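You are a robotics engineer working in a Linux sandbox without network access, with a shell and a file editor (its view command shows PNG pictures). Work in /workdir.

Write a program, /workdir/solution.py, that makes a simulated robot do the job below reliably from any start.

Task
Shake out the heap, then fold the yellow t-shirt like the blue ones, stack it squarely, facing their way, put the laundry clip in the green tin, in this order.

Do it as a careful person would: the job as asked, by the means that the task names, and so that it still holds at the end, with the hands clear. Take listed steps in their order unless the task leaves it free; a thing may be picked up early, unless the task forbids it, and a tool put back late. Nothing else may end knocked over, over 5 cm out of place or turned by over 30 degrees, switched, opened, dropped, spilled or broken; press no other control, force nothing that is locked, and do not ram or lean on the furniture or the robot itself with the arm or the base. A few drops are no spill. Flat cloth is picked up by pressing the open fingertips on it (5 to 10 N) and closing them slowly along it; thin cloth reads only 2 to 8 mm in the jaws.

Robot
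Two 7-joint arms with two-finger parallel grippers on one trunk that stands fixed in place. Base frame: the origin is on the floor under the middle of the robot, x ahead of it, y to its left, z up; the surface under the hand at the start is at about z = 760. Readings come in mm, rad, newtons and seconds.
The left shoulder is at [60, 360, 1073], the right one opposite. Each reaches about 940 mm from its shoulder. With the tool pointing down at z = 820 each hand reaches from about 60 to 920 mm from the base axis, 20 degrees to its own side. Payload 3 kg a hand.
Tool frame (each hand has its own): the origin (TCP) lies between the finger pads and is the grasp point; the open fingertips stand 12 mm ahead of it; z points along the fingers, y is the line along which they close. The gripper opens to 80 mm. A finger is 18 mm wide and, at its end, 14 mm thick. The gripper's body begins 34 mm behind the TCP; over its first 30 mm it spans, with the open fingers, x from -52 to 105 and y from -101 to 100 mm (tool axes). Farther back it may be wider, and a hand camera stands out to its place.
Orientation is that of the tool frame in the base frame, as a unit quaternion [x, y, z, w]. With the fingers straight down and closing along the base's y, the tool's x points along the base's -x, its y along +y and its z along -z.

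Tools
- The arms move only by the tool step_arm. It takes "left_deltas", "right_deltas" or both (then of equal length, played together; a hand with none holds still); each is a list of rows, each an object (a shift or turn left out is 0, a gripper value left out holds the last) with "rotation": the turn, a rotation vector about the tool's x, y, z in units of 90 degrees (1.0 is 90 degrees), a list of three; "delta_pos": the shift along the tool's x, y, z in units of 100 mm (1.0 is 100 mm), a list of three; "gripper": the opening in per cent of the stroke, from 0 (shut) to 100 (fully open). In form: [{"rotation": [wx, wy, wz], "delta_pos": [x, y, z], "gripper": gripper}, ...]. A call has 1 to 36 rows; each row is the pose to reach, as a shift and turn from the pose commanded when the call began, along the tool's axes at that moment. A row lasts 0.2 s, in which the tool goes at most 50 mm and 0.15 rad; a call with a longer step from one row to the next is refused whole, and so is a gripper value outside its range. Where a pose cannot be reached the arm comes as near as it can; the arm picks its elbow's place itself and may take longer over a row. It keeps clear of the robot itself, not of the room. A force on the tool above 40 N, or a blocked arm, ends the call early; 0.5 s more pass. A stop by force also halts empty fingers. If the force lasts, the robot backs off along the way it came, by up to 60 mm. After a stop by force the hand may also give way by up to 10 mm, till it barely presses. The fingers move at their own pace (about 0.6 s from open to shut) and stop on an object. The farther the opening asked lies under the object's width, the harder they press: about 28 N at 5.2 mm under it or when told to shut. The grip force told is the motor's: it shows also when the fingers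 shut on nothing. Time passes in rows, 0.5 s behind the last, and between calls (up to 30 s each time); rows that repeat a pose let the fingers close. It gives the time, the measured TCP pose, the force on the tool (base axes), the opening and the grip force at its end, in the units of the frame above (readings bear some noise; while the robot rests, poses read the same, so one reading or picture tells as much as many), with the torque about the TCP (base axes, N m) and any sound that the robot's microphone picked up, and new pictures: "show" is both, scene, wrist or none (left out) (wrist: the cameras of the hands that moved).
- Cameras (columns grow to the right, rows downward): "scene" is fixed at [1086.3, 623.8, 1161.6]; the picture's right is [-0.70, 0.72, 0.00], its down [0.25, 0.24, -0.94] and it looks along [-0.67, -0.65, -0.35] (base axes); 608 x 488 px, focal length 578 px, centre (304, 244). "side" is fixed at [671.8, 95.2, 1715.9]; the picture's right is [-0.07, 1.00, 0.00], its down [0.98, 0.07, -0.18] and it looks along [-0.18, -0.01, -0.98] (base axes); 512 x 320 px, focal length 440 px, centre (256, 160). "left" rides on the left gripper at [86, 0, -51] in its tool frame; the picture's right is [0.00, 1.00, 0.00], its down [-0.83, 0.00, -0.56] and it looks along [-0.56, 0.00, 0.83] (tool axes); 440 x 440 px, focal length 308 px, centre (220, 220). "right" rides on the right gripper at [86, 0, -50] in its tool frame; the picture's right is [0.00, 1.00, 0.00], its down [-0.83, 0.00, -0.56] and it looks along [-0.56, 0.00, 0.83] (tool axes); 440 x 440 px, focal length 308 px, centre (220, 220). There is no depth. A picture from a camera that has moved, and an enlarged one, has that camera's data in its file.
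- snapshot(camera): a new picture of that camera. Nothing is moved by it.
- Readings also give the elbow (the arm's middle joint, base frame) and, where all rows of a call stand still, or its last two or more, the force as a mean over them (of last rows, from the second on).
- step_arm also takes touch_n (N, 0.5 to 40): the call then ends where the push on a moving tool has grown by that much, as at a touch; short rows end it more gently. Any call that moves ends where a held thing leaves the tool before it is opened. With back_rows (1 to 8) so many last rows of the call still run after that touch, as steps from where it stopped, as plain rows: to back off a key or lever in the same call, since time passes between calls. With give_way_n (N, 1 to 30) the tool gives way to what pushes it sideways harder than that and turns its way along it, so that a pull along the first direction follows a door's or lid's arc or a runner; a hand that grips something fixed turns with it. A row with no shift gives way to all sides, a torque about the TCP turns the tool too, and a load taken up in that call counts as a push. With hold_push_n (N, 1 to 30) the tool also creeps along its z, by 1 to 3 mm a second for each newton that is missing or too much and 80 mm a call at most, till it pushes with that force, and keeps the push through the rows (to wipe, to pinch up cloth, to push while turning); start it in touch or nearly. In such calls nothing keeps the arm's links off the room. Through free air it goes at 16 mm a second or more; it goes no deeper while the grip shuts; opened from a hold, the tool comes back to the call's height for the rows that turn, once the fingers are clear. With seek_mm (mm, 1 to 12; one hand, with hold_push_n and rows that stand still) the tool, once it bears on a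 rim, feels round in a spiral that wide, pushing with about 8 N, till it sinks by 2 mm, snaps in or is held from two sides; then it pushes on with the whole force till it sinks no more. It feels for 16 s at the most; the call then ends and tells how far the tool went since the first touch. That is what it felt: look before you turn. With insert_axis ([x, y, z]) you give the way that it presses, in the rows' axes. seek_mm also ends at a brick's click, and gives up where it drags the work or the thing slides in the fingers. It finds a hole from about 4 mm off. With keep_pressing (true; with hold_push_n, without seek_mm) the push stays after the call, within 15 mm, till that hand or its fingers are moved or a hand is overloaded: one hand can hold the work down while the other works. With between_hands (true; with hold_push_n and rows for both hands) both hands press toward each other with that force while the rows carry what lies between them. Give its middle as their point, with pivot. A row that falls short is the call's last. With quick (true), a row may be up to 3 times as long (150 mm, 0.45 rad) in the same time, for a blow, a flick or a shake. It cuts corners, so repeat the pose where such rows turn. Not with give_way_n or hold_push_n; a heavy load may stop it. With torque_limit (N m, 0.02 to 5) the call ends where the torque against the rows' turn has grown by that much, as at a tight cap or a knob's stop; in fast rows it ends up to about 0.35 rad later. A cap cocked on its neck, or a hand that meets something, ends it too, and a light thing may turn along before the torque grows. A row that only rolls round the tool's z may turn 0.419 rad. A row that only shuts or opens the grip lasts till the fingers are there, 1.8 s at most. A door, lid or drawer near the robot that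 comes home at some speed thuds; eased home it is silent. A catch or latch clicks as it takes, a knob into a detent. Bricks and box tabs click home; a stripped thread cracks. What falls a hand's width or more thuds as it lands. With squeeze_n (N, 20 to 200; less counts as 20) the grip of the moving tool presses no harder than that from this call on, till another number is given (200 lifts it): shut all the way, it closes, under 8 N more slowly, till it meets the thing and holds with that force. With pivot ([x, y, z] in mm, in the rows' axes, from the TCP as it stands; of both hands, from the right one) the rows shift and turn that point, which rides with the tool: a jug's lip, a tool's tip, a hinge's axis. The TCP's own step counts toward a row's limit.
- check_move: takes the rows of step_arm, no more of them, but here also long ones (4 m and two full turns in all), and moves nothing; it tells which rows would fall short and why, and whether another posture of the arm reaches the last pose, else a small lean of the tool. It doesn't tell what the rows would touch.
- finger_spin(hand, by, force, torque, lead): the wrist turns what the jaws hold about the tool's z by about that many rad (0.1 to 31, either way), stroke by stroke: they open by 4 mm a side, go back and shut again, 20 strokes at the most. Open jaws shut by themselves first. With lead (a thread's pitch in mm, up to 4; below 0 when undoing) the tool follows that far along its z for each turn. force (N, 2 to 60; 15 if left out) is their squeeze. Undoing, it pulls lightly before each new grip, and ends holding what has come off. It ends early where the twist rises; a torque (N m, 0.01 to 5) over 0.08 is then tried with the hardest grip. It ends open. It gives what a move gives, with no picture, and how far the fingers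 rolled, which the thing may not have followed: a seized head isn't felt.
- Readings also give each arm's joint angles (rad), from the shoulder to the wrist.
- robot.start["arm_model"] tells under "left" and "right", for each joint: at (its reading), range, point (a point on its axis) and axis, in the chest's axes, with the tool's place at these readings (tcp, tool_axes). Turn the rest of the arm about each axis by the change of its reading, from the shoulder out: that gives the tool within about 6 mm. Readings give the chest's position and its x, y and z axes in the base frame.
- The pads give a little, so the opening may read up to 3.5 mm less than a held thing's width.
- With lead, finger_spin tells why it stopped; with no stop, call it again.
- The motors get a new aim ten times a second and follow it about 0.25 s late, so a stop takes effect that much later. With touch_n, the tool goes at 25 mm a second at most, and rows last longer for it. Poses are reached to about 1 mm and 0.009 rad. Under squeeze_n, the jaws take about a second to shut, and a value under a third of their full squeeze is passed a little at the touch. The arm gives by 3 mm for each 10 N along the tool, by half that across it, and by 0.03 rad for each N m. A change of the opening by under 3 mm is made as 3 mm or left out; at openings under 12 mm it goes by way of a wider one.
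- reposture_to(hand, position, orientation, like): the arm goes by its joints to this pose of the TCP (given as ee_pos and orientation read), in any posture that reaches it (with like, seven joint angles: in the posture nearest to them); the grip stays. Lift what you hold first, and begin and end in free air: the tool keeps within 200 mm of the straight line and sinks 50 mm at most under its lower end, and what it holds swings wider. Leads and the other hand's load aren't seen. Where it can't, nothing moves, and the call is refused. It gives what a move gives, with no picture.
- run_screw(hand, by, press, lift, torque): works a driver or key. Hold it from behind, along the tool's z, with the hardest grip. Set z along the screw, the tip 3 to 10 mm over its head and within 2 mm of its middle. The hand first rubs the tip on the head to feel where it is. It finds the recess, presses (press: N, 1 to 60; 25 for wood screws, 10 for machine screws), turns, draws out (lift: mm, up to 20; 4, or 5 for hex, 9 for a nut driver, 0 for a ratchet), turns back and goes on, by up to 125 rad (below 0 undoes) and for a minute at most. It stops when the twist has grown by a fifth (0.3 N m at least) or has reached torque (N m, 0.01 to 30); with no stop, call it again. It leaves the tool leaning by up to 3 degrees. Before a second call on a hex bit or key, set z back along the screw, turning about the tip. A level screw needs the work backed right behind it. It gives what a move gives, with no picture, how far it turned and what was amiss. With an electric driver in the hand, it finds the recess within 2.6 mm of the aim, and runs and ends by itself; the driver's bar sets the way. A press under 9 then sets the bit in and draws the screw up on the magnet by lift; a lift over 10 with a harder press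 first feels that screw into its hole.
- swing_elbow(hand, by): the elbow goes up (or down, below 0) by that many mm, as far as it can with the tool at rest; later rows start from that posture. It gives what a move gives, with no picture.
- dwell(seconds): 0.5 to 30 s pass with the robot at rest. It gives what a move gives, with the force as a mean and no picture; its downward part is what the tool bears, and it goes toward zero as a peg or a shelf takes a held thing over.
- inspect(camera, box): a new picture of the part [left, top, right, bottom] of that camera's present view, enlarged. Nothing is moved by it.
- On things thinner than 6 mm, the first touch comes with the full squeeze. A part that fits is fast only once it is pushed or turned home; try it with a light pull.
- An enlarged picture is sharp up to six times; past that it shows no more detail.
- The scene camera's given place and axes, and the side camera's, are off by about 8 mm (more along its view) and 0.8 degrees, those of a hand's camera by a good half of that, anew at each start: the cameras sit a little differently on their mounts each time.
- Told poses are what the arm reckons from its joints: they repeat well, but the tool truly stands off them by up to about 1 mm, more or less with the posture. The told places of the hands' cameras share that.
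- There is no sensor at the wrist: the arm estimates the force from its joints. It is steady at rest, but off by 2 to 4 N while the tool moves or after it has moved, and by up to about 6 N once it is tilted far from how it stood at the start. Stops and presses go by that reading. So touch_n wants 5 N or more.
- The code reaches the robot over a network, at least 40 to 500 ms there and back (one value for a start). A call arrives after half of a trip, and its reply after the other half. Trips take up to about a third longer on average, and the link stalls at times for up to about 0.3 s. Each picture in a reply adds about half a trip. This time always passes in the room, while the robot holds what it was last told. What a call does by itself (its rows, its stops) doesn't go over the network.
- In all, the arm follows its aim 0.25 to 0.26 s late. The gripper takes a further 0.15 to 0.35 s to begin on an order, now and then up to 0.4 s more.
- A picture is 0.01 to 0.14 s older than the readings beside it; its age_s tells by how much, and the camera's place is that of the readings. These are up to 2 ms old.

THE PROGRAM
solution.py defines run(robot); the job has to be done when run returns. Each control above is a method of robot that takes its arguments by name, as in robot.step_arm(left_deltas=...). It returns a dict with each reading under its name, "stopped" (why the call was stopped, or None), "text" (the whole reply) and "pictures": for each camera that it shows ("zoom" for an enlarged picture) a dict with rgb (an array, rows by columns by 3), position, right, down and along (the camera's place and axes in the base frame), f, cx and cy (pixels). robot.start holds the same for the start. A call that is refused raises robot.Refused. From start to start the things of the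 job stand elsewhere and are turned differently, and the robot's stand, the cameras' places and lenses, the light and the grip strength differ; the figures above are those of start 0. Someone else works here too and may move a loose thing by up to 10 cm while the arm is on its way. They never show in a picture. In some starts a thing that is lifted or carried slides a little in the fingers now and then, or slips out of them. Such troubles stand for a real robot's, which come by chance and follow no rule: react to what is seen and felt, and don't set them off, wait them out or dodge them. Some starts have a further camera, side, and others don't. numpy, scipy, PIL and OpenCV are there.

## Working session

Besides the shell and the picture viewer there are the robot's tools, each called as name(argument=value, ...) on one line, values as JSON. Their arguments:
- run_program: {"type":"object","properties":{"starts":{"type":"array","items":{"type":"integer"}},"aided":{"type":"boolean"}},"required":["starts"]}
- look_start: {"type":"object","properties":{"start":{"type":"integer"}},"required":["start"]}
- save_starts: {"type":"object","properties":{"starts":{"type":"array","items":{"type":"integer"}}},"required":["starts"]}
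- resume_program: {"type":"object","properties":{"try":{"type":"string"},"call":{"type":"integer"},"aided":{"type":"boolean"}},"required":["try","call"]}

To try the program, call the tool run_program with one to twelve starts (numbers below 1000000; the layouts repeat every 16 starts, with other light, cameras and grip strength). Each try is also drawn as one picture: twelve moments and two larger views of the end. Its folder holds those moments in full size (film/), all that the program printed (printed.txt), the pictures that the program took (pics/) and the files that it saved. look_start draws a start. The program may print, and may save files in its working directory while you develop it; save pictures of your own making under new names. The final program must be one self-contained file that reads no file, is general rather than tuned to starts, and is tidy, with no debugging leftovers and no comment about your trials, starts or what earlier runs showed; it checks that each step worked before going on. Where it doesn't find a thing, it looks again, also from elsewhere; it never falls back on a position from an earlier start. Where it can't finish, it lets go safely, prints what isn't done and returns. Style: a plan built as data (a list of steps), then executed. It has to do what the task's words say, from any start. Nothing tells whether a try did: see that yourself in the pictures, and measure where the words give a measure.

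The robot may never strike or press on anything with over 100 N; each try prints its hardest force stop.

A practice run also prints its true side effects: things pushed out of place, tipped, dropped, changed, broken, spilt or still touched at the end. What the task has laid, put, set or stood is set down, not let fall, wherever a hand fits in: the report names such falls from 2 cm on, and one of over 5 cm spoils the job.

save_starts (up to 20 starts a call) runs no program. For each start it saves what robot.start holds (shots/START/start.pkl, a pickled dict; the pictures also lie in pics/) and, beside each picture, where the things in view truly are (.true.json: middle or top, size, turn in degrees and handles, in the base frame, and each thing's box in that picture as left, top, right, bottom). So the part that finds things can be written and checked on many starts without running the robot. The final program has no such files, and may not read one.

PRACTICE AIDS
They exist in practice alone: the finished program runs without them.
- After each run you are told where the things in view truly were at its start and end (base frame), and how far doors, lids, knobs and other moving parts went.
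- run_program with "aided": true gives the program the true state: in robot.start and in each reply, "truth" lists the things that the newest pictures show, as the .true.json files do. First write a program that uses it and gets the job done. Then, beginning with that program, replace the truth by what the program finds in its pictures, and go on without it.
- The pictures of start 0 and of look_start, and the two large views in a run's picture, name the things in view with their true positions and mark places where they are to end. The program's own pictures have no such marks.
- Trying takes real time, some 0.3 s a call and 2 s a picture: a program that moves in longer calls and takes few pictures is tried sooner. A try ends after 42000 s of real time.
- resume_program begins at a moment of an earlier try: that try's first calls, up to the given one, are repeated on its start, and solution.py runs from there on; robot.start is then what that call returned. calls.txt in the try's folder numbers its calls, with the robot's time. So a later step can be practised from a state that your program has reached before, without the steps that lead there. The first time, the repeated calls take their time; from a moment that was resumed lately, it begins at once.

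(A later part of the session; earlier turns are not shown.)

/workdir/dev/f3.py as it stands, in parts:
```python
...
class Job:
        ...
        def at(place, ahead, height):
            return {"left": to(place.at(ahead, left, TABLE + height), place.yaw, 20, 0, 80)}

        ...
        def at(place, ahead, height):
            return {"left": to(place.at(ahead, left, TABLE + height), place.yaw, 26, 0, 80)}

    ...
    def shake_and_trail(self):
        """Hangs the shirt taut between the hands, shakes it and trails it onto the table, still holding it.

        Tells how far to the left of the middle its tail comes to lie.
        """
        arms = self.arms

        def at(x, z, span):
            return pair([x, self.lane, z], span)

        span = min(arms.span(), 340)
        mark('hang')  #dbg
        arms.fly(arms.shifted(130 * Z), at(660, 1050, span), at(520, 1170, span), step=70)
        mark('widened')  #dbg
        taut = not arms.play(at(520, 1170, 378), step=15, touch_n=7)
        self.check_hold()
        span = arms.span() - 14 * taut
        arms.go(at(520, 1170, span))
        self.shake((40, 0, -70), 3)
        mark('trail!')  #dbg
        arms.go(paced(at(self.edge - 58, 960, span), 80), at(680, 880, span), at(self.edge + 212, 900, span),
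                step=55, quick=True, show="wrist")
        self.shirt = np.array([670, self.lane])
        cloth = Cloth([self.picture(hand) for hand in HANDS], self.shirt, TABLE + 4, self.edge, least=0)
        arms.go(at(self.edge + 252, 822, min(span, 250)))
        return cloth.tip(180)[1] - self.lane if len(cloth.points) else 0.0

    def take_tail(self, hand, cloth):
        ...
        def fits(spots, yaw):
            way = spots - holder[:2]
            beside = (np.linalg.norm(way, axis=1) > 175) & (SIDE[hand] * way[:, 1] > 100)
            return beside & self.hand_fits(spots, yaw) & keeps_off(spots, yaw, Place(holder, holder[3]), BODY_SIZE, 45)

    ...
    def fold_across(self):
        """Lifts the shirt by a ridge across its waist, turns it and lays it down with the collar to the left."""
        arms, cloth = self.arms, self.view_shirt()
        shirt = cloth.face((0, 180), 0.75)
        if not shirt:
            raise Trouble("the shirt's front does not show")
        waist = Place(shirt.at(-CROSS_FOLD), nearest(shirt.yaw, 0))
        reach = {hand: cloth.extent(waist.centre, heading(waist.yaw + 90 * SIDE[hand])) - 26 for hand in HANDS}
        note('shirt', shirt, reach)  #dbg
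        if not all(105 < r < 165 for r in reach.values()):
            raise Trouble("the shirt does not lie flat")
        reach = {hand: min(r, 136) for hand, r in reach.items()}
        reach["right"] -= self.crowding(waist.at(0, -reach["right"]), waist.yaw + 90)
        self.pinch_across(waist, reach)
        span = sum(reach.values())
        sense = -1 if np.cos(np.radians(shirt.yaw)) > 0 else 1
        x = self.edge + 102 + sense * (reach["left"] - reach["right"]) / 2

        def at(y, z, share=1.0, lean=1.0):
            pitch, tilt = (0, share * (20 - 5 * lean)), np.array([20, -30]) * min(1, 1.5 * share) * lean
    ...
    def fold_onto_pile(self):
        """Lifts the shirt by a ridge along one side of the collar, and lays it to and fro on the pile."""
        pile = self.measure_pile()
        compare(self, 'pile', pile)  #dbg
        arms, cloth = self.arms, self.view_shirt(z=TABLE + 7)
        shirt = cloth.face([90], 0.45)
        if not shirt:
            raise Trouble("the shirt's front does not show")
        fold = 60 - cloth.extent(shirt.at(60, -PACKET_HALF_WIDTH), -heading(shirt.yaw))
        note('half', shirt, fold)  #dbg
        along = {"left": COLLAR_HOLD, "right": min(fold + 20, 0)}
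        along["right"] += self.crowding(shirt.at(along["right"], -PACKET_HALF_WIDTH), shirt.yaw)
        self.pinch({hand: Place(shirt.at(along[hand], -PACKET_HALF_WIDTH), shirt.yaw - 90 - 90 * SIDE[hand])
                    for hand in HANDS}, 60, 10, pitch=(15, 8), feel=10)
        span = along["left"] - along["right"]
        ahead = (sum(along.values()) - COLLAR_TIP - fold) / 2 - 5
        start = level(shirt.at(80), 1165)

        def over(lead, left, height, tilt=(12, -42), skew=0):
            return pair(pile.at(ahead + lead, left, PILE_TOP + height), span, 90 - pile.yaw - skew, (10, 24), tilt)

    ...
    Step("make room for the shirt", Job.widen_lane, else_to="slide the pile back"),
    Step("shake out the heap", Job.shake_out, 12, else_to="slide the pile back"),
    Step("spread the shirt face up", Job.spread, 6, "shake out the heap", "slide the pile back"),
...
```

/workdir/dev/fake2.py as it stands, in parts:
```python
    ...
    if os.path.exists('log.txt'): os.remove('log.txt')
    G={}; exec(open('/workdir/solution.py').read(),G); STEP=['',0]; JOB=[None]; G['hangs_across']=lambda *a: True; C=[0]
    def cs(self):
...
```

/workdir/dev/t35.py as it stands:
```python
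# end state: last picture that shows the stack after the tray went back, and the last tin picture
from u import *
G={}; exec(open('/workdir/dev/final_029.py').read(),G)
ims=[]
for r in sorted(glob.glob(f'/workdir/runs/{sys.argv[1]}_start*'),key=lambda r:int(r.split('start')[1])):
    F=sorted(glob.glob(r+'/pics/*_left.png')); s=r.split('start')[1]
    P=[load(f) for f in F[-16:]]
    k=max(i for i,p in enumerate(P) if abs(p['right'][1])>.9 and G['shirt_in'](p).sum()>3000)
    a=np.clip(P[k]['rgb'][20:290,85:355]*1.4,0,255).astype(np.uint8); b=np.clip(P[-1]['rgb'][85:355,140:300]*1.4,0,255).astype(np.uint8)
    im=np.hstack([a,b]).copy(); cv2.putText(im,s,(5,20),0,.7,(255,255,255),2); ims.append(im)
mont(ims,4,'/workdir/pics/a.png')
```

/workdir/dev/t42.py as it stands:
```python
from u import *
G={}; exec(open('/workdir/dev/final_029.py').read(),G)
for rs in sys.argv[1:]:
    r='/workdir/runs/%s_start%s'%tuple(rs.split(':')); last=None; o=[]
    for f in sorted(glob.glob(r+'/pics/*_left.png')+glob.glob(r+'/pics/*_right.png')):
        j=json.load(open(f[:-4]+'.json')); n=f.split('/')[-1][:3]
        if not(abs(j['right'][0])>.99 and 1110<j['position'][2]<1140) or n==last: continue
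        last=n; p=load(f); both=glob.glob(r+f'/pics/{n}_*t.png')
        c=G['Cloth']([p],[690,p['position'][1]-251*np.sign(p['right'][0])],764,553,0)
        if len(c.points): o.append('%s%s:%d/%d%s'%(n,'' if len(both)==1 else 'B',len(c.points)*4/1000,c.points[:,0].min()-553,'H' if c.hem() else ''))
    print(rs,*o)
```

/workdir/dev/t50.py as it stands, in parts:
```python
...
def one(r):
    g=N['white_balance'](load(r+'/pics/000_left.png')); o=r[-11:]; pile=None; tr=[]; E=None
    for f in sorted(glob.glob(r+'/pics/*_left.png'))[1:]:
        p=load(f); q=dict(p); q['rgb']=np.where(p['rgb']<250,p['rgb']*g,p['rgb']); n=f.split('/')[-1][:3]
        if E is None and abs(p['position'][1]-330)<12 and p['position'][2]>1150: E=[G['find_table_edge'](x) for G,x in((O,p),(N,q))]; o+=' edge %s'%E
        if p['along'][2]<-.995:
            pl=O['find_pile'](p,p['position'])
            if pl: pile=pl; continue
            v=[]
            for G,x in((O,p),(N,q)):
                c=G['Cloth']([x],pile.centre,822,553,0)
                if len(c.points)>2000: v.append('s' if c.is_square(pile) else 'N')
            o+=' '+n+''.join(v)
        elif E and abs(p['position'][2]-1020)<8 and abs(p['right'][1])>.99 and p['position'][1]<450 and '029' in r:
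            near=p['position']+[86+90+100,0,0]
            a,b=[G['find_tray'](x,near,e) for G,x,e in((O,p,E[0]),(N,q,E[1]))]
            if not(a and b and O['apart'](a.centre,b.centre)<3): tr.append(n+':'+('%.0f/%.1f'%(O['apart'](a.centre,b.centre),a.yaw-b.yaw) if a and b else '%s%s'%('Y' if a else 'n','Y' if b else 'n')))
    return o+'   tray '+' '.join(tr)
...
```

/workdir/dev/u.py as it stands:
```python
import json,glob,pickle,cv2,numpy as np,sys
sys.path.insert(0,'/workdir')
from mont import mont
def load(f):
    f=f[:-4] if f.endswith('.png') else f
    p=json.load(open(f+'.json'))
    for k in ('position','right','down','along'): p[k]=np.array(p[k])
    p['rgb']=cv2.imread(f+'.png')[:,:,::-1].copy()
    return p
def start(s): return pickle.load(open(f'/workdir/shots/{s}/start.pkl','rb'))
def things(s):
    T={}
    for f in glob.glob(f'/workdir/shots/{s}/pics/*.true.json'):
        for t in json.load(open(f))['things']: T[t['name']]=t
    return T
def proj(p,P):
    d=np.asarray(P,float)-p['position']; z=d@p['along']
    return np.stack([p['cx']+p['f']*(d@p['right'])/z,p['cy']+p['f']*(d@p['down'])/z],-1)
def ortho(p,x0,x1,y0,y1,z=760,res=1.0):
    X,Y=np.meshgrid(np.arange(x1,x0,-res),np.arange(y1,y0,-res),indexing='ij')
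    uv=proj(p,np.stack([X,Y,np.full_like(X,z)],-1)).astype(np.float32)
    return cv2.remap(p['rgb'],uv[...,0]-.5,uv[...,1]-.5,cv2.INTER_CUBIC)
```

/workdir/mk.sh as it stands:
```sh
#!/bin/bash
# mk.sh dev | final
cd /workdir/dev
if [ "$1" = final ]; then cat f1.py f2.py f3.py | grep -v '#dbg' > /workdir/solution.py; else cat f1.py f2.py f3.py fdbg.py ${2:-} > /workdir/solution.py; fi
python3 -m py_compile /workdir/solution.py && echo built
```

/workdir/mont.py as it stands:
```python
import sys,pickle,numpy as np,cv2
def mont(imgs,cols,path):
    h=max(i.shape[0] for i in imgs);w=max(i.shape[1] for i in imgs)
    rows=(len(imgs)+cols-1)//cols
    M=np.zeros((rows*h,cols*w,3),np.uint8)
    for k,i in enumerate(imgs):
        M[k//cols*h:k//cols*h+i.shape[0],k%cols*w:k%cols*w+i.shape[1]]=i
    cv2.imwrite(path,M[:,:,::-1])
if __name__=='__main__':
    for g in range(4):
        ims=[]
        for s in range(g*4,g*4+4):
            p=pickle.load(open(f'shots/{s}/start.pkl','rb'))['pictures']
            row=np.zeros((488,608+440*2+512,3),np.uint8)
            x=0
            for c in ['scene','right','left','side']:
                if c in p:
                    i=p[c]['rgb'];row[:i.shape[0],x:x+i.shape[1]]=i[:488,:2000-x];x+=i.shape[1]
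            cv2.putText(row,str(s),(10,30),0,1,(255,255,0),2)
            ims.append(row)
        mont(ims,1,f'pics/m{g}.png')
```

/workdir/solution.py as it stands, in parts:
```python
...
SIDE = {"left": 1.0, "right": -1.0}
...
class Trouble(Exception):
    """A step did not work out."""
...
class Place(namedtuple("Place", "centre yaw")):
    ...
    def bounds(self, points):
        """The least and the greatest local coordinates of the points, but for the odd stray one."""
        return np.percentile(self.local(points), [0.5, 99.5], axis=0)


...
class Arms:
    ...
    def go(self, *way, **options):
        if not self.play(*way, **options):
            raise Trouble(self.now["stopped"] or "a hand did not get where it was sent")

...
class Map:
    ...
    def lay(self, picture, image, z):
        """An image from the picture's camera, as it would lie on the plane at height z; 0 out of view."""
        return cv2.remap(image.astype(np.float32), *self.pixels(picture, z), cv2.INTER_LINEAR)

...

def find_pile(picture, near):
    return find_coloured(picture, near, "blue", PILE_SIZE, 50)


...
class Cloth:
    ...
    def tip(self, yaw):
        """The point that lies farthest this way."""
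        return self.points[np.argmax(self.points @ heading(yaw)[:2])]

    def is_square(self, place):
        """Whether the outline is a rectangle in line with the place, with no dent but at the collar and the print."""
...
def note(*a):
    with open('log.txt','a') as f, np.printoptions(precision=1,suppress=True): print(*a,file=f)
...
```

```bash
cd /workdir/dev && cp f3.py f3_030.py && python3 - <<'E'
def sub(f,a,b):
    s=open(f).read(); assert s.count(a)==1,(f,a,s.count(a)); open(f,'w').write(s.replace(a,b))
sub('f3.py','''        Tells how far to the left of the middle its tail comes to lie.
''','''        A tail that hangs over the table's edge is hauled in. Tells how far to the left of the middle the tail lies.
''')
sub('f3.py','''        arms.go(at(self.edge + 252, 822, min(span, 250)))
        return cloth.tip(180)[1] - self.lane if len(cloth.points) else 0.0
''','''        tail = cloth.tip(180) if len(cloth.points) else self.shirt
        haul = [at(self.edge + 252, 935, span)] if tail[0] < self.edge + 6 else []
        note('haul', bool(haul))  #dbg
        arms.go(*haul, at(self.edge + 252, 822, min(span, 250)))
        return tail[1] - self.lane
''')
sub('f3.py','''(SIDE[hand] * way[:, 1] > 100)''','''(SIDE[hand] * way[:, 1] > 135)''')
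sub('f3.py','''        if not all(105 < r < 165 for r in reach.values()):
            raise Trouble("the shirt does not lie flat")
''','''        if not all(105 < r < 165 for r in reach.values()) or waist.centre[0] < self.edge + 35:
            raise Trouble("the shirt does not lie flat on the table")
''')
sub('f3.py','''        note('half', shirt, fold)  #dbg
''','''        note('half', shirt, fold)  #dbg
        if fold > 0:
            raise Trouble("the shirt is folded too near its collar")
''')
sub('f3.py','''Job.shake_out, 12,''','''Job.shake_out, 16,''')
E
cd .. && ./mk.sh final && awk 'length>120' solution.py; grep -n -E 'note\(|mark\(|forced|dbg|truth|open\(' solution.py; cd dev && timeout 560 python3 fake2.py 1 2 2>&1 | tail -12; diff final_029.py ../solution.py
```

```text
built
  HIT bring the pile near left finger pile [707. 329. 789.] by 25
  HIT fold the shirt onto the pile right finger pile [605. 218. 834.] by -1
  HIT make room for the shirt left finger pile [568. 286. 788.] by 25
  HIT slide the pile back left finger pile [593. 297. 815.] by 6
  HIT slide the pile back left body pile [623. 303. 788.] by -2
1 calls 258 time 512
  HIT bring the pile near left finger pile [746. 346. 789.] by 25
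  HIT fold the shirt onto the pile right finger pile [607. 196. 834.] by -1
  HIT slide the pile back left finger pile [567. 269. 788.] by 25
2 calls 163 time 318
271a272
> TABLE_TONES = (0.225, 0.315)
273,274c274,275
<     "yellow": lambda red, yellow: (yellow - red > 0.42) & (red > 0.03),
<     "pale yellow": lambda red, yellow: yellow - red > 0.3,
---
>     "yellow": lambda red, yellow: (yellow - red > 0.42) & (yellow > 2 * red) & (red > 0.03),
>     "pale yellow": lambda red, yellow: (yellow - red > 0.3) & (yellow > 1.9 * red),
300c301,303
<     found = patches(ndimage.binary_opening(coloured(picture, "yellow"), np.ones((3, 3))), 200)
---
>     cloth = ndimage.binary_opening(coloured(picture, "yellow"), np.ones((3, 3)))
>     creases = ndimage.binary_closing(cloth, iterations=5) & coloured(picture, "pale yellow")
>     found = patches(cloth | creases, 200)
388a392,402
> def white_balance(picture):
>     """The gains of red, green and blue that take the camera's colour cast off the table ahead of it."""
>     area = Map(picture["position"] + 260 * X, 120, 400)
>     red, yellow = (area.lay(picture, tone, TABLE)[area.seen(picture, TABLE)] for tone in tones(picture)[:2])
>     brown = (red > 0.03) & (red < 0.45) & (yellow > 0.05) & (yellow < 0.6)
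>     if brown.sum() < 2000:
>         return np.ones(3)
>     cast = np.percentile([red[brown], yellow[brown]], 20, axis=1) - TABLE_TONES
>     return np.exp([-cast[0], 0, cast[1]])
> 
> 
560a575
> LEAST_COVER = 45000
571a587
>         self.gains = {hand: white_balance(self.arms.view(hand)) for hand in HANDS}
591a608
>         picture["rgb"] = np.where(picture["rgb"] < 250, picture["rgb"] * self.gains[hand], picture["rgb"])
889c906
<         Tells how far to the left of the middle its tail comes to lie.
---
>         A tail that hangs over the table's edge is hauled in. Tells how far to the left of the middle the tail lies.
907,908c924,927
<         arms.go(at(self.edge + 252, 822, min(span, 250)))
<         return cloth.tip(180)[1] - self.lane if len(cloth.points) else 0.0
---
>         tail = cloth.tip(180) if len(cloth.points) else self.shirt
>         haul = [at(self.edge + 252, 935, span)] if tail[0] < self.edge + 6 else []
>         arms.go(*haul, at(self.edge + 252, 822, min(span, 250)))
>         return tail[1] - self.lane
916c935
<             beside = (np.linalg.norm(way, axis=1) > 175) & (SIDE[hand] * way[:, 1] > 100)
---
>             beside = (np.linalg.norm(way, axis=1) > 175) & (SIDE[hand] * way[:, 1] > 135)
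926a946
>         A shirt that covers little of the table is twisted, and has to hang from one hand to unwind.
937c957
<         for _ in range(SHAKES):
---
>         for shake in range(1, SHAKES + 1):
942c962,963
<             if cloth.hem():
---
>             twisted = len(cloth.points) * CELL ** 2 < LEAST_COVER
>             if cloth.hem() and not twisted:
944a966,968
>             if twisted or shake == SHAKES:
>                 self.lay_down([OTHER[hand]])
>                 raise Trouble("the hem does not come to lie flat")
946d969
<         raise Trouble("the hem does not come to lie flat")
992,993c1015,1016
<         if not all(105 < r < 165 for r in reach.values()):
<             raise Trouble("the shirt does not lie flat")
---
>         if not all(105 < r < 165 for r in reach.values()) or waist.centre[0] < self.edge + 35:
>             raise Trouble("the shirt does not lie flat on the table")
1044a1068,1069
>         if fold > 0:
>             raise Trouble("the shirt is folded too near its collar")
1108c1133
<         """Lowers the shirt onto the free table; a single hand draws it out toward its own side."""
---
>         """Lowers the shirt onto the free table; a single hand shakes it loose and draws it out toward its own side."""
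1112c1137
<         high = pair([610, self.lane - 260 * side, 1200], span)
---
>         high = pair([610, self.lane - 260 * side, 1290 if side else 1200], span)
1115c1140,1144
<         arms.play(high, {hand: low[hand] for hand in holding})
---
>         arms.play(high)
>         if side:
>             arms.play(*[arms.shifted(-80 * k * Z, holding) for k in [1, 0] * 3 + [0] * 5],
>                       step=140, turn=0.43, quick=True)
>         arms.play({hand: low[hand] for hand in holding})
1137c1166
<     Step("shake out the heap", Job.shake_out, 8, else_to="slide the pile back"),
---
>     Step("shake out the heap", Job.shake_out, 16, else_to="slide the pile back"),
```

```bash
cd /workdir && cp solution.py dev/final_031.py && grep -c '' solution.py
```

```text
1198
```

run_program(starts=[80,92,95,89,93,81,83,84,86,90,91,94])

```text
start 80: the program ran to its end; ended at 318 s after 134 calls; force stops 0; side effects: none; picture: runs/031_start80/film.png
truly, at the start (base frame, mm): yellow t-shirt middle [707.0, -97.0, 793.0], its own corners (two of the hem, then the upper outer ends) [[645.0, -97.0, 762.0], [700.0, -90.0, 761.0], [739.0, -191.0, 761.0], [664.0, -25.0, 761.0]], the middle of its top edge [796.0, -117.0, 762.0], 19% lying open; laundry clip middle [623.0, 158.0, 768.0], turned 70.0 degrees; tee tin top [616.0, 305.0, 764.0], turned -84.0 degrees; green tin middle [616.0, 305.0, 775.0], turned -84.0 degrees
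truly, at the end (base frame, mm): yellow t-shirt middle [868.0, 196.0, 819.0], its own corners (two of the hem, then the upper outer ends) [[949.0, 210.0, 807.0], [972.0, 204.0, 807.0], [897.0, 232.0, 815.0], [872.0, 168.0, 807.0]], the middle of its top edge [974.0, 222.0, 809.0], 27% lying open; laundry clip middle [626.0, 313.0, 772.0], turned 99.0 degrees; tee tin top [626.0, 309.0, 764.0], turned -84.0 degrees; green tin middle [626.0, 309.0, 775.0], turned -84.0 degrees; folded blue t-shirt middle [871.0, 196.0, 795.0], turned -74.0 degrees; flat wooden tray middle [851.0, 192.0, 764.0], turned -76.0 degrees; folded blue t-shirt middle [875.0, 195.0, 774.0], turned -77.0 degrees; shallow wicker basket middle [695.0, -467.0, 790.0], turned -93.0 degrees

start 92: the program ran to its end; ended at 705 s after 253 calls; force stops 0; side effects: none; picture: runs/031_start92/film.png
truly, at the start (base frame, mm): yellow t-shirt middle [707.0, 3.0, 793.0], its own corners (two of the hem, then the upper outer ends) [[645.0, 3.0, 762.0], [700.0, 10.0, 761.0], [739.0, -91.0, 761.0], [664.0, 75.0, 761.0]], the middle of its top edge [796.0, -17.0, 762.0], 19% lying open; laundry clip middle [620.0, 243.0, 768.0], turned 95.0 degrees; tee tin top [629.0, 415.0, 764.0], turned -94.0 degrees; green tin middle [629.0, 415.0, 775.0], turned -94.0 degrees; shallow wicker basket middle [688.0, -389.0, 790.0], turned -88.0 degrees; cup of rice middle [940.0, -130.0, 786.0], turned 0.0 degrees; walnut middle [898.0, -259.0, 783.0], turned -150.0 degrees; walnut middle [898.0, -301.0, 783.0], turned -30.0 degrees; nut bowl middle [910.0, -280.0, 781.0], turned 0.0 degrees; walnut middle [934.0, -280.0, 783.0], turned 90.0 degrees
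truly, at the end (base frame, mm): yellow t-shirt middle [844.0, 273.0, 817.0], its own corners (two of the hem, then the upper outer ends) [[927.0, 280.0, 807.0], [933.0, 269.0, 807.0], [885.0, 301.0, 814.0], [854.0, 234.0, 806.0]], the middle of its top edge [958.0, 274.0, 808.0], 28% lying open; laundry clip middle [628.0, 426.0, 772.0], turned 87.0 degrees; tee tin top [627.0, 421.0, 764.0], turned -94.0 degrees; green tin middle [627.0, 421.0, 775.0], turned -94.0 degrees; folded blue t-shirt middle [854.0, 267.0, 795.0], turned -87.0 degrees; shallow wicker basket middle [688.0, -389.0, 790.0], turned -88.0 degrees; flat wooden tray middle [836.0, 267.0, 764.0], turned -89.0 degrees; folded blue t-shirt middle [859.0, 263.0, 774.0], turned -89.0 degrees

start 95: the program ran to its end; ended at 285 s after 126 calls; force stops 0; side effects: none; picture: runs/031_start95/film.png
truly, at the start (base frame, mm): yellow t-shirt middle [707.0, -97.0, 793.0], its own corners (two of the hem, then the upper outer ends) [[645.0, -97.0, 762.0], [700.0, -90.0, 761.0], [739.0, -191.0, 761.0], [664.0, -25.0, 761.0]], the middle of its top edge [796.0, -117.0, 762.0], 19% lying open; laundry clip middle [600.0, 171.0, 768.0], turned -88.0 degrees; tee tin top [671.0, 296.0, 764.0], turned -100.0 degrees; green tin middle [671.0, 296.0, 775.0], turned -100.0 degrees; shallow wicker basket middle [682.0, -474.0, 790.0], turned -92.0 degrees; cup of rice middle [940.0, -230.0, 786.0], turned 0.0 degrees; walnut middle [898.0, -359.0, 783.0], turned -150.0 degrees
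truly, at the end (base frame, mm): yellow t-shirt middle [874.0, 186.0, 818.0], its own corners (two of the hem, then the upper outer ends) [[951.0, 198.0, 807.0], [962.0, 198.0, 807.0], [907.0, 233.0, 821.0], [888.0, 148.0, 807.0]], the middle of its top edge [990.0, 203.0, 807.0], 28% lying open; laundry clip middle [665.0, 302.0, 772.0], turned -97.0 degrees; tee tin top [664.0, 301.0, 764.0], turned -100.0 degrees; green tin middle [664.0, 301.0, 775.0], turned -100.0 degrees; folded blue t-shirt middle [880.0, 184.0, 795.0], turned -79.0 degrees; flat wooden tray middle [863.0, 181.0, 764.0], turned -81.0 degrees; folded blue t-shirt middle [887.0, 184.0, 774.0], turned -82.0 degrees; shallow wicker basket middle [682.0, -474.0, 790.0], turned -92.0 degrees

start 89: the program ran to its end; ended at 285 s after 125 calls; force stops 0; side effects: none; picture: runs/031_start89/film.png
truly, at the start (base frame, mm): yellow t-shirt middle [703.0, -103.0, 793.0], its own corners (two of the hem, then the upper outer ends) [[765.0, -103.0, 762.0], [710.0, -110.0, 761.0], [671.0, -9.0, 761.0], [746.0, -175.0, 761.0]], the middle of its top edge [614.0, -83.0, 762.0], 20% lying open; laundry clip middle [600.0, 187.0, 768.0], turned -81.0 degrees; tee tin top [621.0, 321.0, 764.0], turned -96.0 degrees; green tin middle [621.0, 321.0, 775.0], turned -96.0 degrees; folded blue t-shirt middle [826.0, 220.0, 795.0], turned -92.0 degrees
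truly, at the end (base frame, mm): yellow t-shirt middle [831.0, 226.0, 817.0], its own corners (two of the hem, then the upper outer ends) [[932.0, 242.0, 807.0], [903.0, 228.0, 808.0], [859.0, 245.0, 813.0], [848.0, 206.0, 807.0]], the middle of its top edge [940.0, 220.0, 811.0], 27% lying open; laundry clip middle [616.0, 332.0, 772.0], turned -96.0 degrees; tee tin top [617.0, 327.0, 764.0], turned -95.0 degrees; green tin middle [617.0, 327.0, 775.0], turned -95.0 degrees; folded blue t-shirt middle [842.0, 226.0, 795.0], turned -89.0 degrees; flat wooden tray middle [824.0, 224.0, 764.0], turned -92.0 degrees; folded blue t-shirt middle [846.0, 218.0, 774.0], turned -92.0 degrees; shallow wicker basket middle [694.0, -465.0, 790.0], turned -87.0 degrees
truly, parts that move: nutcracker lever turns from -7 (shut) to 100 (open) degrees: 100 at the start, 100 to 100 on the way, 100 at the end

start 93: the program ran to its end; ended at 299 s after 130 calls; force stops 0; side effects: none; picture: runs/031_start93/film.png
truly, at the start (base frame, mm): yellow t-shirt middle [703.0, 97.0, 793.0], its own corners (two of the hem, then the upper outer ends) [[765.0, 97.0, 762.0], [710.0, 90.0, 761.0], [671.0, 191.0, 761.0], [746.0, 25.0, 761.0]], the middle of its top edge [614.0, 117.0, 762.0], 20% lying open; laundry clip middle [641.0, 361.0, 768.0], turned 75.0 degrees; tee tin top [619.0, 523.0, 764.0], turned -82.0 degrees; green tin middle [619.0, 523.0, 775.0], turned -82.0 degrees; cup of rice middle [940.0, -30.0, 786.0], turned 0.0 degrees; shallow wicker basket middle [686.0, -258.0, 790.0], turned -90.0 degrees; walnut middle [898.0, -159.0, 783.0], turned -150.0 degrees; walnut middle [898.0, -201.0, 783.0], turned -30.0 degrees; nut bowl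 middle [910.0, -180.0, 781.0], turned 0.0 degrees; walnut middle [934.0, -180.0, 783.0], turned 90.0 degrees; folded blue t-shirt middle [824.0, 367.0, 795.0], turned -91.0 degrees
truly, at the end (base frame, mm): yellow t-shirt middle [842.0, 364.0, 819.0], its own corners (two of the hem, then the upper outer ends) [[914.0, 352.0, 807.0], [915.0, 306.0, 823.0], [875.0, 397.0, 827.0], [847.0, 352.0, 807.0]], the middle of its top edge [951.0, 359.0, 810.0], 27% lying open; laundry clip middle [618.0, 532.0, 772.0], turned 102.0 degrees; tee tin top [621.0, 529.0, 764.0], turned -82.0 degrees; green tin middle [621.0, 529.0, 775.0], turned -82.0 degrees; shallow wicker basket middle [686.0, -258.0, 790.0], turned -90.0 degrees; folded blue t-shirt middle [841.0, 362.0, 795.0], turned -89.0 degrees; flat wooden tray middle [825.0, 361.0, 764.0], turned -90.0 degrees; folded blue t-shirt middle [846.0, 355.0, 774.0], turned -92.0 degrees
truly, parts that move: nutcracker lever turns from -7 (shut) to 100 (open) degrees: 100 at the start, 100 to 100 on the way, 100 at the end

start 81: the program ran to its end; ended at 317 s after 113 calls; force stops 0; side effects: none; picture: runs/031_start81/film.png
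truly, at the start (base frame, mm): yellow t-shirt middle [707.0, 103.0, 793.0], its own corners (two of the hem, then the upper outer ends) [[645.0, 103.0, 762.0], [700.0, 110.0, 761.0], [739.0, 9.0, 761.0], [664.0, 175.0, 761.0]], the middle of its top edge [796.0, 83.0, 762.0], 19% lying open; laundry clip middle [634.0, 349.0, 768.0], turned 124.0 degrees; tee tin top [623.0, 522.0, 764.0], turned -101.0 degrees; shallow wicker basket middle [684.0, -263.0, 790.0], turned -92.0 degrees; green tin middle [623.0, 522.0, 775.0], turned -101.0 degrees; cup of rice middle [940.0, -30.0, 786.0], turned 0.0 degrees
truly, at the end (base frame, mm): yellow t-shirt middle [832.0, 365.0, 817.0], its own corners (two of the hem, then the upper outer ends) [[903.0, 367.0, 807.0], [929.0, 348.0, 808.0], [873.0, 406.0, 815.0], [844.0, 344.0, 810.0]], the middle of its top edge [951.0, 367.0, 807.0], 28% lying open; laundry clip middle [623.0, 532.0, 772.0], turned 79.0 degrees; tee tin top [622.0, 527.0, 764.0], turned -100.0 degrees; green tin middle [622.0, 527.0, 775.0], turned -100.0 degrees; shallow wicker basket middle [684.0, -265.0, 790.0], turned -93.0 degrees; folded blue t-shirt middle [843.0, 366.0, 795.0], turned -87.0 degrees; flat wooden tray middle [824.0, 360.0, 764.0], turned -90.0 degrees; folded blue t-shirt middle [847.0, 360.0, 774.0], turned -90.0 degrees
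truly, parts that move: nutcracker lever turns from -7 (shut) to 100 (open) degrees: 100 at the start, 100 to 100 on the way, 100 at the end

start 83: the program ran to its end; ended at 282 s after 122 calls; force stops 0; side effects: none; picture: runs/031_start83/film.png
truly, at the start (base frame, mm): yellow t-shirt middle [703.0, 97.0, 793.0], its own corners (two of the hem, then the upper outer ends) [[765.0, 97.0, 762.0], [710.0, 90.0, 761.0], [671.0, 191.0, 761.0], [746.0, 25.0, 761.0]], the middle of its top edge [614.0, 117.0, 762.0], 20% lying open; laundry clip middle [633.0, 417.0, 768.0], turned -175.0 degrees; tee tin top [644.0, 549.0, 764.0], turned -97.0 degrees; green tin middle [644.0, 549.0, 775.0], turned -97.0 degrees
truly, at the end (base frame, mm): yellow t-shirt middle [893.0, 362.0, 818.0], its own corners (two of the hem, then the upper outer ends) [[985.0, 363.0, 807.0], [982.0, 318.0, 812.0], [937.0, 389.0, 815.0], [895.0, 332.0, 806.0]], the middle of its top edge [1002.0, 346.0, 810.0], 28% lying open; laundry clip middle [641.0, 554.0, 772.0], turned 87.0 degrees; tee tin top [642.0, 552.0, 764.0], turned -96.0 degrees; green tin middle [642.0, 552.0, 775.0], turned -96.0 degrees; shallow wicker basket middle [684.0, -270.0, 790.0], turned -92.0 degrees; folded blue t-shirt middle [897.0, 363.0, 795.0], turned -95.0 degrees; flat wooden tray middle [879.0, 363.0, 764.0], turned -97.0 degrees; folded blue t-shirt middle [899.0, 350.0, 774.0], turned -98.0 degrees
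truly, parts that move: nutcracker lever turns from -7 (shut) to 100 (open) degrees: 100 at the start, 100 to 100 on the way, 100 at the end

start 84: the program ran to its end; ended at 320 s after 130 calls; force stops 0; side effects: none; picture: runs/031_start84/film.png
truly, at the start (base frame, mm): yellow t-shirt middle [703.0, 147.0, 793.0], its own corners (two of the hem, then the upper outer ends) [[765.0, 147.0, 762.0], [710.0, 140.0, 761.0], [671.0, 241.0, 761.0], [746.0, 75.0, 761.0]], the middle of its top edge [614.0, 167.0, 762.0], 20% lying open; laundry clip middle [599.0, 377.0, 768.0], turned 18.0 degrees; tee tin top [625.0, 527.0, 764.0], turned -99.0 degrees; green tin middle [625.0, 527.0, 775.0], turned -99.0 degrees
truly, at the end (base frame, mm): yellow t-shirt middle [808.0, 426.0, 817.0], its own corners (two of the hem, then the upper outer ends) [[897.0, 431.0, 807.0], [902.0, 410.0, 808.0], [849.0, 464.0, 815.0], [795.0, 403.0, 806.0]], the middle of its top edge [916.0, 420.0, 809.0], 28% lying open; laundry clip middle [623.0, 544.0, 772.0], turned -99.0 degrees; tee tin top [621.0, 533.0, 764.0], turned -99.0 degrees; green tin middle [621.0, 533.0, 775.0], turned -99.0 degrees; folded blue t-shirt middle [823.0, 417.0, 795.0], turned -90.0 degrees; shallow wicker basket middle [680.0, -229.0, 790.0], turned -91.0 degrees; flat wooden tray middle [806.0, 414.0, 764.0], turned -92.0 degrees; folded blue t-shirt middle [827.0, 409.0, 774.0], turned -92.0 degrees

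start 86: the program ran to its end; ended at 280 s after 120 calls; force stops 0; side effects: none; picture: runs/031_start86/film.png
truly, at the start (base frame, mm): yellow t-shirt middle [707.0, -97.0, 793.0], its own corners (two of the hem, then the upper outer ends) [[645.0, -97.0, 762.0], [700.0, -90.0, 761.0], [739.0, -191.0, 761.0], [664.0, -25.0, 761.0]], the middle of its top edge [796.0, -117.0, 762.0], 19% lying open; laundry clip middle [628.0, 133.0, 768.0], turned 81.0 degrees; tee tin top [626.0, 349.0, 764.0], turned -83.0 degrees; green tin middle [626.0, 349.0, 775.0], turned -83.0 degrees; folded blue t-shirt middle [840.0, 168.0, 795.0], turned -98.0 degrees; folded blue t-shirt middle [849.0, 153.0, 774.0], turned -101.0 degrees; flat wooden tray middle [846.0, 164.0, 764.0], turned -99.0 degrees; shallow wicker basket middle [691.0, -488.0, 790.0], turned -90.0 degrees; cup of rice middle [940.0, -230.0, 786.0], turned 0.0 degrees
truly, at the end (base frame, mm): yellow t-shirt middle [850.0, 190.0, 818.0], its own corners (two of the hem, then the upper outer ends) [[943.0, 187.0, 807.0], [946.0, 161.0, 807.0], [880.0, 228.0, 815.0], [845.0, 159.0, 807.0]], the middle of its top edge [962.0, 184.0, 815.0], 27% lying open; laundry clip middle [634.0, 357.0, 772.0], turned 101.0 degrees; tee tin top [635.0, 356.0, 764.0], turned -82.0 degrees; green tin middle [635.0, 356.0, 775.0], turned -82.0 degrees; folded blue t-shirt middle [856.0, 187.0, 795.0], turned -94.0 degrees; flat wooden tray middle [840.0, 188.0, 764.0], turned -96.0 degrees; folded blue t-shirt middle [860.0, 176.0, 774.0], turned -97.0 degrees; shallow wicker basket middle [691.0, -488.0, 790.0], turned -90.0 degrees
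truly, parts that move: nutcracker lever turns from -7 (shut) to 100 (open) degrees: 100 at the start, 100 to 100 on the way, 100 at the end

start 90: the program ran to its end; ended at 260 s after 113 calls; force stops 0; side effects: none; picture: runs/031_start90/film.png
truly, at the start (base frame, mm): yellow t-shirt middle [707.0, 103.0, 793.0], its own corners (two of the hem, then the upper outer ends) [[645.0, 103.0, 762.0], [700.0, 110.0, 761.0], [739.0, 9.0, 761.0], [664.0, 175.0, 761.0]], the middle of its top edge [796.0, 83.0, 762.0], 19% lying open; laundry clip middle [642.0, 338.0, 768.0], turned -153.0 degrees; tee tin top [630.0, 487.0, 764.0], turned -84.0 degrees; shallow wicker basket middle [691.0, -242.0, 790.0], turned -85.0 degrees; green tin middle [630.0, 487.0, 775.0], turned -84.0 degrees; cup of rice middle [940.0, -30.0, 786.0], turned 0.0 degrees; walnut middle [898.0, -159.0, 783.0], turned -150.0 degrees; walnut middle [898.0, -201.0, 783.0], turned -30.0 degrees; nut bowl middle [910.0, -180.0, 781.0], turned 0.0 degrees; walnut middle [934.0, -180.0, 783.0], turned 90.0 degrees
truly, at the end (base frame, mm): yellow t-shirt middle [892.0, 352.0, 821.0], its own corners (two of the hem, then the upper outer ends) [[973.0, 340.0, 807.0], [1002.0, 340.0, 807.0], [933.0, 386.0, 823.0], [883.0, 320.0, 806.0]], the middle of its top edge [998.0, 359.0, 812.0], 24% lying open; laundry clip middle [635.0, 494.0, 772.0], turned 95.0 degrees; tee tin top [634.0, 490.0, 764.0], turned -83.0 degrees; green tin middle [634.0, 490.0, 775.0], turned -83.0 degrees; shallow wicker basket middle [689.0, -249.0, 790.0], turned -86.0 degrees; folded blue t-shirt middle [898.0, 354.0, 795.0], turned -90.0 degrees; flat wooden tray middle [881.0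, 354.0, 764.0], turned -92.0 degrees; folded blue t-shirt middle [902.0, 346.0, 774.0], turned -92.0 degrees

start 91: the program ran to its end; ended at 639 s after 238 calls; force stops 0; side effects: none; picture: runs/031_start91/film.png
truly, at the start (base frame, mm): yellow t-shirt middle [703.0, -3.0, 793.0], its own corners (two of the hem, then the upper outer ends) [[765.0, -3.0, 762.0], [710.0, -10.0, 761.0], [671.0, 91.0, 761.0], [746.0, -75.0, 761.0]], the middle of its top edge [614.0, 17.0, 762.0], 20% lying open; laundry clip middle [649.0, 250.0, 768.0], turned -60.0 degrees; tee tin top [636.0, 411.0, 764.0], turned -86.0 degrees; green tin middle [636.0, 411.0, 775.0], turned -86.0 degrees; shallow wicker basket middle [700.0, -382.0, 790.0], turned -90.0 degrees
truly, at the end (base frame, mm): yellow t-shirt middle [839.0, 305.0, 817.0], its own corners (two of the hem, then the upper outer ends) [[928.0, 327.0, 807.0], [914.0, 310.0, 807.0], [878.0, 334.0, 814.0], [852.0, 262.0, 807.0]], the middle of its top edge [952.0, 311.0, 807.0], 27% lying open; laundry clip middle [641.0, 415.0, 772.0], turned -84.0 degrees; tee tin top [641.0, 414.0, 764.0], turned -85.0 degrees; green tin middle [641.0, 414.0, 775.0], turned -85.0 degrees; folded blue t-shirt middle [852.0, 301.0, 795.0], turned -86.0 degrees; flat wooden tray middle [834.0, 298.0, 764.0], turned -88.0 degrees; folded blue t-shirt middle [859.0, 297.0, 774.0], turned -88.0 degrees; shallow wicker basket middle [700.0, -382.0, 790.0], turned -90.0 degrees

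start 94: the program ran to its end; ended at 300 s after 112 calls; force stops 0; side effects: none; picture: runs/031_start94/film.png
truly, at the start (base frame, mm): yellow t-shirt middle [703.0, -3.0, 793.0], its own corners (two of the hem, then the upper outer ends) [[765.0, -3.0, 762.0], [710.0, -10.0, 761.0], [671.0, 91.0, 761.0], [746.0, -75.0, 761.0]], the middle of its top edge [614.0, 17.0, 762.0], 20% lying open; laundry clip middle [624.0, 270.0, 768.0], turned 92.0 degrees; tee tin top [619.0, 437.0, 764.0], turned -88.0 degrees; green tin middle [619.0, 437.0, 775.0], turned -88.0 degrees; cup of rice middle [940.0, -130.0, 786.0], turned 0.0 degrees; walnut middle [898.0, -259.0, 783.0], turned -150.0 degrees; shallow wicker basket middle [694.0, -363.0, 790.0], turned -86.0 degrees; nut bowl middle [910.0, -280.0, 781.0], turned 0.0 degrees; walnut middle [898.0, -301.0, 783.0], turned -30.0 degrees; walnut middle [934.0, -280.0, 783.0], turned 90.0 degrees
truly, at the end (base frame, mm): yellow t-shirt middle [845.0, 302.0, 818.0], its own corners (two of the hem, then the upper outer ends) [[922.0, 292.0, 807.0], [925.0, 274.0, 809.0], [888.0, 332.0, 820.0], [854.0, 291.0, 810.0]], the middle of its top edge [956.0, 319.0, 808.0], 27% lying open; laundry clip middle [621.0, 443.0, 772.0], turned 94.0 degrees; tee tin top [621.0, 438.0, 764.0], turned -87.0 degrees; green tin middle [621.0, 438.0, 775.0], turned -87.0 degrees; folded blue t-shirt middle [854.0, 303.0, 795.0], turned -86.0 degrees; shallow wicker basket middle [694.0, -363.0, 790.0], turned -86.0 degrees; flat wooden tray middle [837.0, 302.0, 764.0], turned -88.0 degrees; folded blue t-shirt middle [861.0, 299.0, 774.0], turned -88.0 degrees
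```

```bash
cd /workdir/dev && cmp ../solution.py final_031.py && echo same; for d in ../runs/031_start*; do [ -s $d/printed.txt ] && echo "$d: $(cat $d/printed.txt)"; done; python3 t42.py $(for s in 80 81 83 84 86 89 90 91 92 93 94 95; do echo 031:$s; done); python3 t28.py 031
```

```text
same
031:80 033B:31/61 047:77/51H 050B:78/65H 064:113/-113H 066B:93/-1H 078B:60/-5 092B:59/-5
031:81 024B:34/53 038:72/63H 042B:73/61H 056:123/-119 058B:102/-9H 070B:68/-19 084B:68/-23
031:83 023B:28/49 037:74/49H 040B:74/49H 051:100/-43 054B:101/-43 066B:65/-21 080B:65/-21
031:84 039B:28/49 053:76/39H 056B:77/39H 067:100/-39 070B:101/-41 082B:64/-21 096B:64/-19
031:86 032B:13/57 046:81/17H 049B:79/25H 062:118/-115H 065B:98/-3H 077B:61/-11 091B:60/-11
031:89 032B:27/51 046:57/93H 049B:53/97H 059:100/-31 062B:101/-31 074B:57/-15 088B:57/-15
031:90 023B:34/61 037:81/55H 040B:82/57H 053:113/-107H 056B:94/1H 068B:60/-7 082B:61/-5
031:91 023B:25/57 037:56/75H 040B:59/95H 051:105/-21 054B:106/-21 067B:68/-7 081B:68/-5 125B:25/79 137:51/53 149:38/159 157B:37/69 168:47/89 179:62/39 191:94/-11H 193B:97/-13H 203:117/-117 205B:96/-3H 215B:59/-15 227B:58/-7
031:92 024B:24/55 038:54/27 052:58/57 066:31/105 075B:41/-15 088:86/15H 090B:87/15H 102:117/-113H 104B:99/-5H 115B:59/-25 128B:58/-17 158B:23/79 170:62/25 181:58/49 192:41/97 200B:39/9 211:80/51H 213B:80/51H 223:114/-113H 226B:97/-7H 235B:58/-15 247B:58/-13
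031:93 024B:30/45 038:63/65H 041B:77/55H 052:110/-49 055B:109/-49 068B:70/-35 083B:70/-35
031:94 024B:31/53 038:64/105H 041B:64/103H 053:106/-45 056B:109/-45 067B:68/-27 082B:68/-27
031:95 032B:34/51 046:65/45H 049B:72/45H 062:116/-121H 065B:99/-11H 076B:61/-15 090B:61/-15
80 n 3 blue [-106.  105.  -89.   88.] yellow [-101.  112.  -91.   93.] beyond (near far right left) [-6.  7.  2.  5.] size 213 x 184 vs 211 x 178 fill 0.91
81 n 3 blue [-110.  107.  -92.   92.] yellow [-119.  113.  -92.   91.] beyond (near far right left) [10.  6.  1. -2.] size 232 x 183 vs 217 x 184 fill 0.92
83 n 3 blue [-104.  103.  -88.   88.] yellow [-101.  108.  -96.   90.] beyond (near far right left) [-3.  5.  9.  2.] size 209 x 186 vs 207 x 175 fill 0.91
84 n 3 blue [-104.  102.  -88.   88.] yellow [-117.  103.  -89.  104.] beyond (near far right left) [13.  1.  2. 16.] size 220 x 193 vs 206 x 175 fill 0.91
86 n 3 blue [-107.  106.  -90.   89.] yellow [-109.  116.  -88.   91.] beyond (near far right left) [ 2. 10. -2.  2.] size 225 x 178 vs 214 x 179 fill 0.91
89 n 3 blue [-103.  102.  -87.   88.] yellow [-110.  102.  -88.   92.] beyond (near far right left) [7. 0. 1. 4.] size 212 x 179 vs 205 x 174 fill 0.92
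90 n 3 blue [-104.  103.  -88.   88.] yellow [-111.  111.  -91.   79.] beyond (near far right left) [ 7.  8.  3. -8.] size 222 x 170 vs 207 x 175 fill 0.87
91 n 6 blue [-107.  106.  -90.   89.] yellow [-114.  110.  -89.   95.] beyond (near far right left) [ 7.  4. -1.  6.] size 225 x 184 vs 214 x 179 fill 0.92
92 n 6 blue [-106.  105.  -89.   88.] yellow [-114.  110.  -88.   96.] beyond (near far right left) [ 7.  5. -1.  8.] size 223 x 184 vs 211 x 177 fill 0.91
93 n 3 blue [-110.  107.  -92.   92.] yellow [-104.  122.  -96.   96.] beyond (near far right left) [-6. 14.  4.  5.] size 226 x 193 vs 217 x 184 fill 0.91
94 n 3 blue [-107.  106.  -90.   89.] yellow [-113.  110. -102.   96.] beyond (near far right left) [ 6.  4. 12.  6.] size 222 x 198 vs 213 x 179 fill 0.89
95 n 3 blue [-108.  106.  -91.   90.] yellow [-114.  116.  -91.   92.] beyond (near far right left) [ 6. 10. -0.  2.] size 230 x 182 vs 214 x 181 fill 0.90
```

View /workdir/pics/a.png

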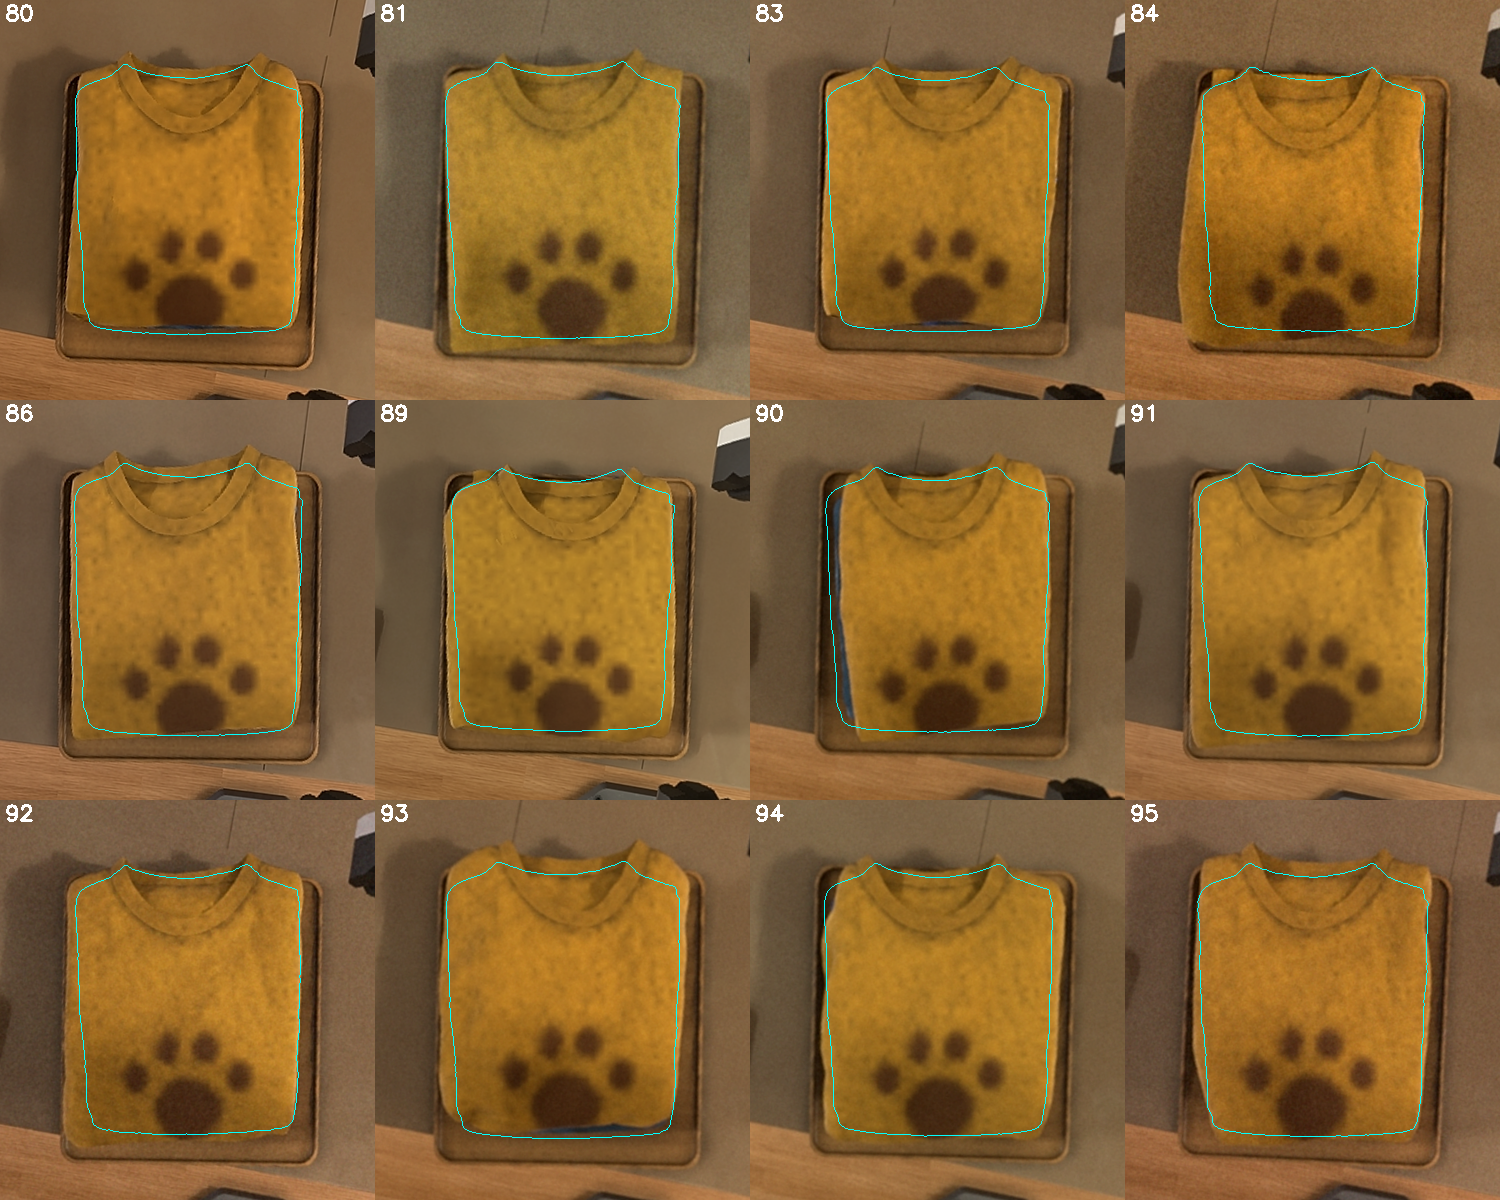

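```bash
cd /workdir && cmp solution.py dev/final_031.py && echo same
```

```text
same
```

```bash
cd /workdir/dev && python3 t35.py 031 && cp ../pics/a.png ../pics/end031.png && cat > t54.py <<'E'
from u import *
G={}; exec(open('/workdir/solution.py').read(),G); ims=[]
np.set_printoptions(precision=0,suppress=True)
for s in (91,92):
    r=f'/workdir/runs/031_start{s}/pics/'; g=G['white_balance'](load(r+'000_left')); pile=None
    for f in sorted(glob.glob(r+'*_left.png')):
        p=load(f)
        if p['along'][2]>-.995: continue
        p['rgb']=np.where(p['rgb']<250,p['rgb']*g,p['rgb']); pl=G['find_pile'](p,p['position']); n=f.split('/')[-1][:3]
        if pl:
            pile=pl; A=G['Map'](pl.centre,160,160); E=pl.bounds(A.xy[A.lay(p,G['coloured'](p,'blue'),795)>.5]); continue
        c=G['Cloth']([p],pile.centre,822,553,0); off=pile.bounds(c.points)-E
        print(s,n,'square',c.is_square(pile),'off',off.ravel(),'size',off[1]-off[0])
        im=np.clip(p['rgb']*1.2,0,255).astype(np.uint8); cv2.putText(im,f'{s}:{n}',(5,20),0,.7,(255,255,255),2); ims.append(im)
mont(ims,4,'/workdir/pics/redo031.png')
E
python3 t54.py
```

```text
91 094 square False off [-8.  1.  1.  2.] size [8. 0.]
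91 096 square False off [-8.  1.  1.  1.] size [ 9. -0.]
91 238 square True off [-5.  3.  0.  4.] size [5. 1.]
91 252 square True off [-5.  2. -0.  4.] size [4. 2.]
92 140 square False off [-4.  6. -0. 11.] size [4. 5.]
92 142 square False off [-4.  5.  0. 11.] size [4. 6.]
92 258 square True off [-5.  4.  2.  6.] size [7. 2.]
92 272 square True off [-6.  1.  2.  6.] size [8. 5.]
```

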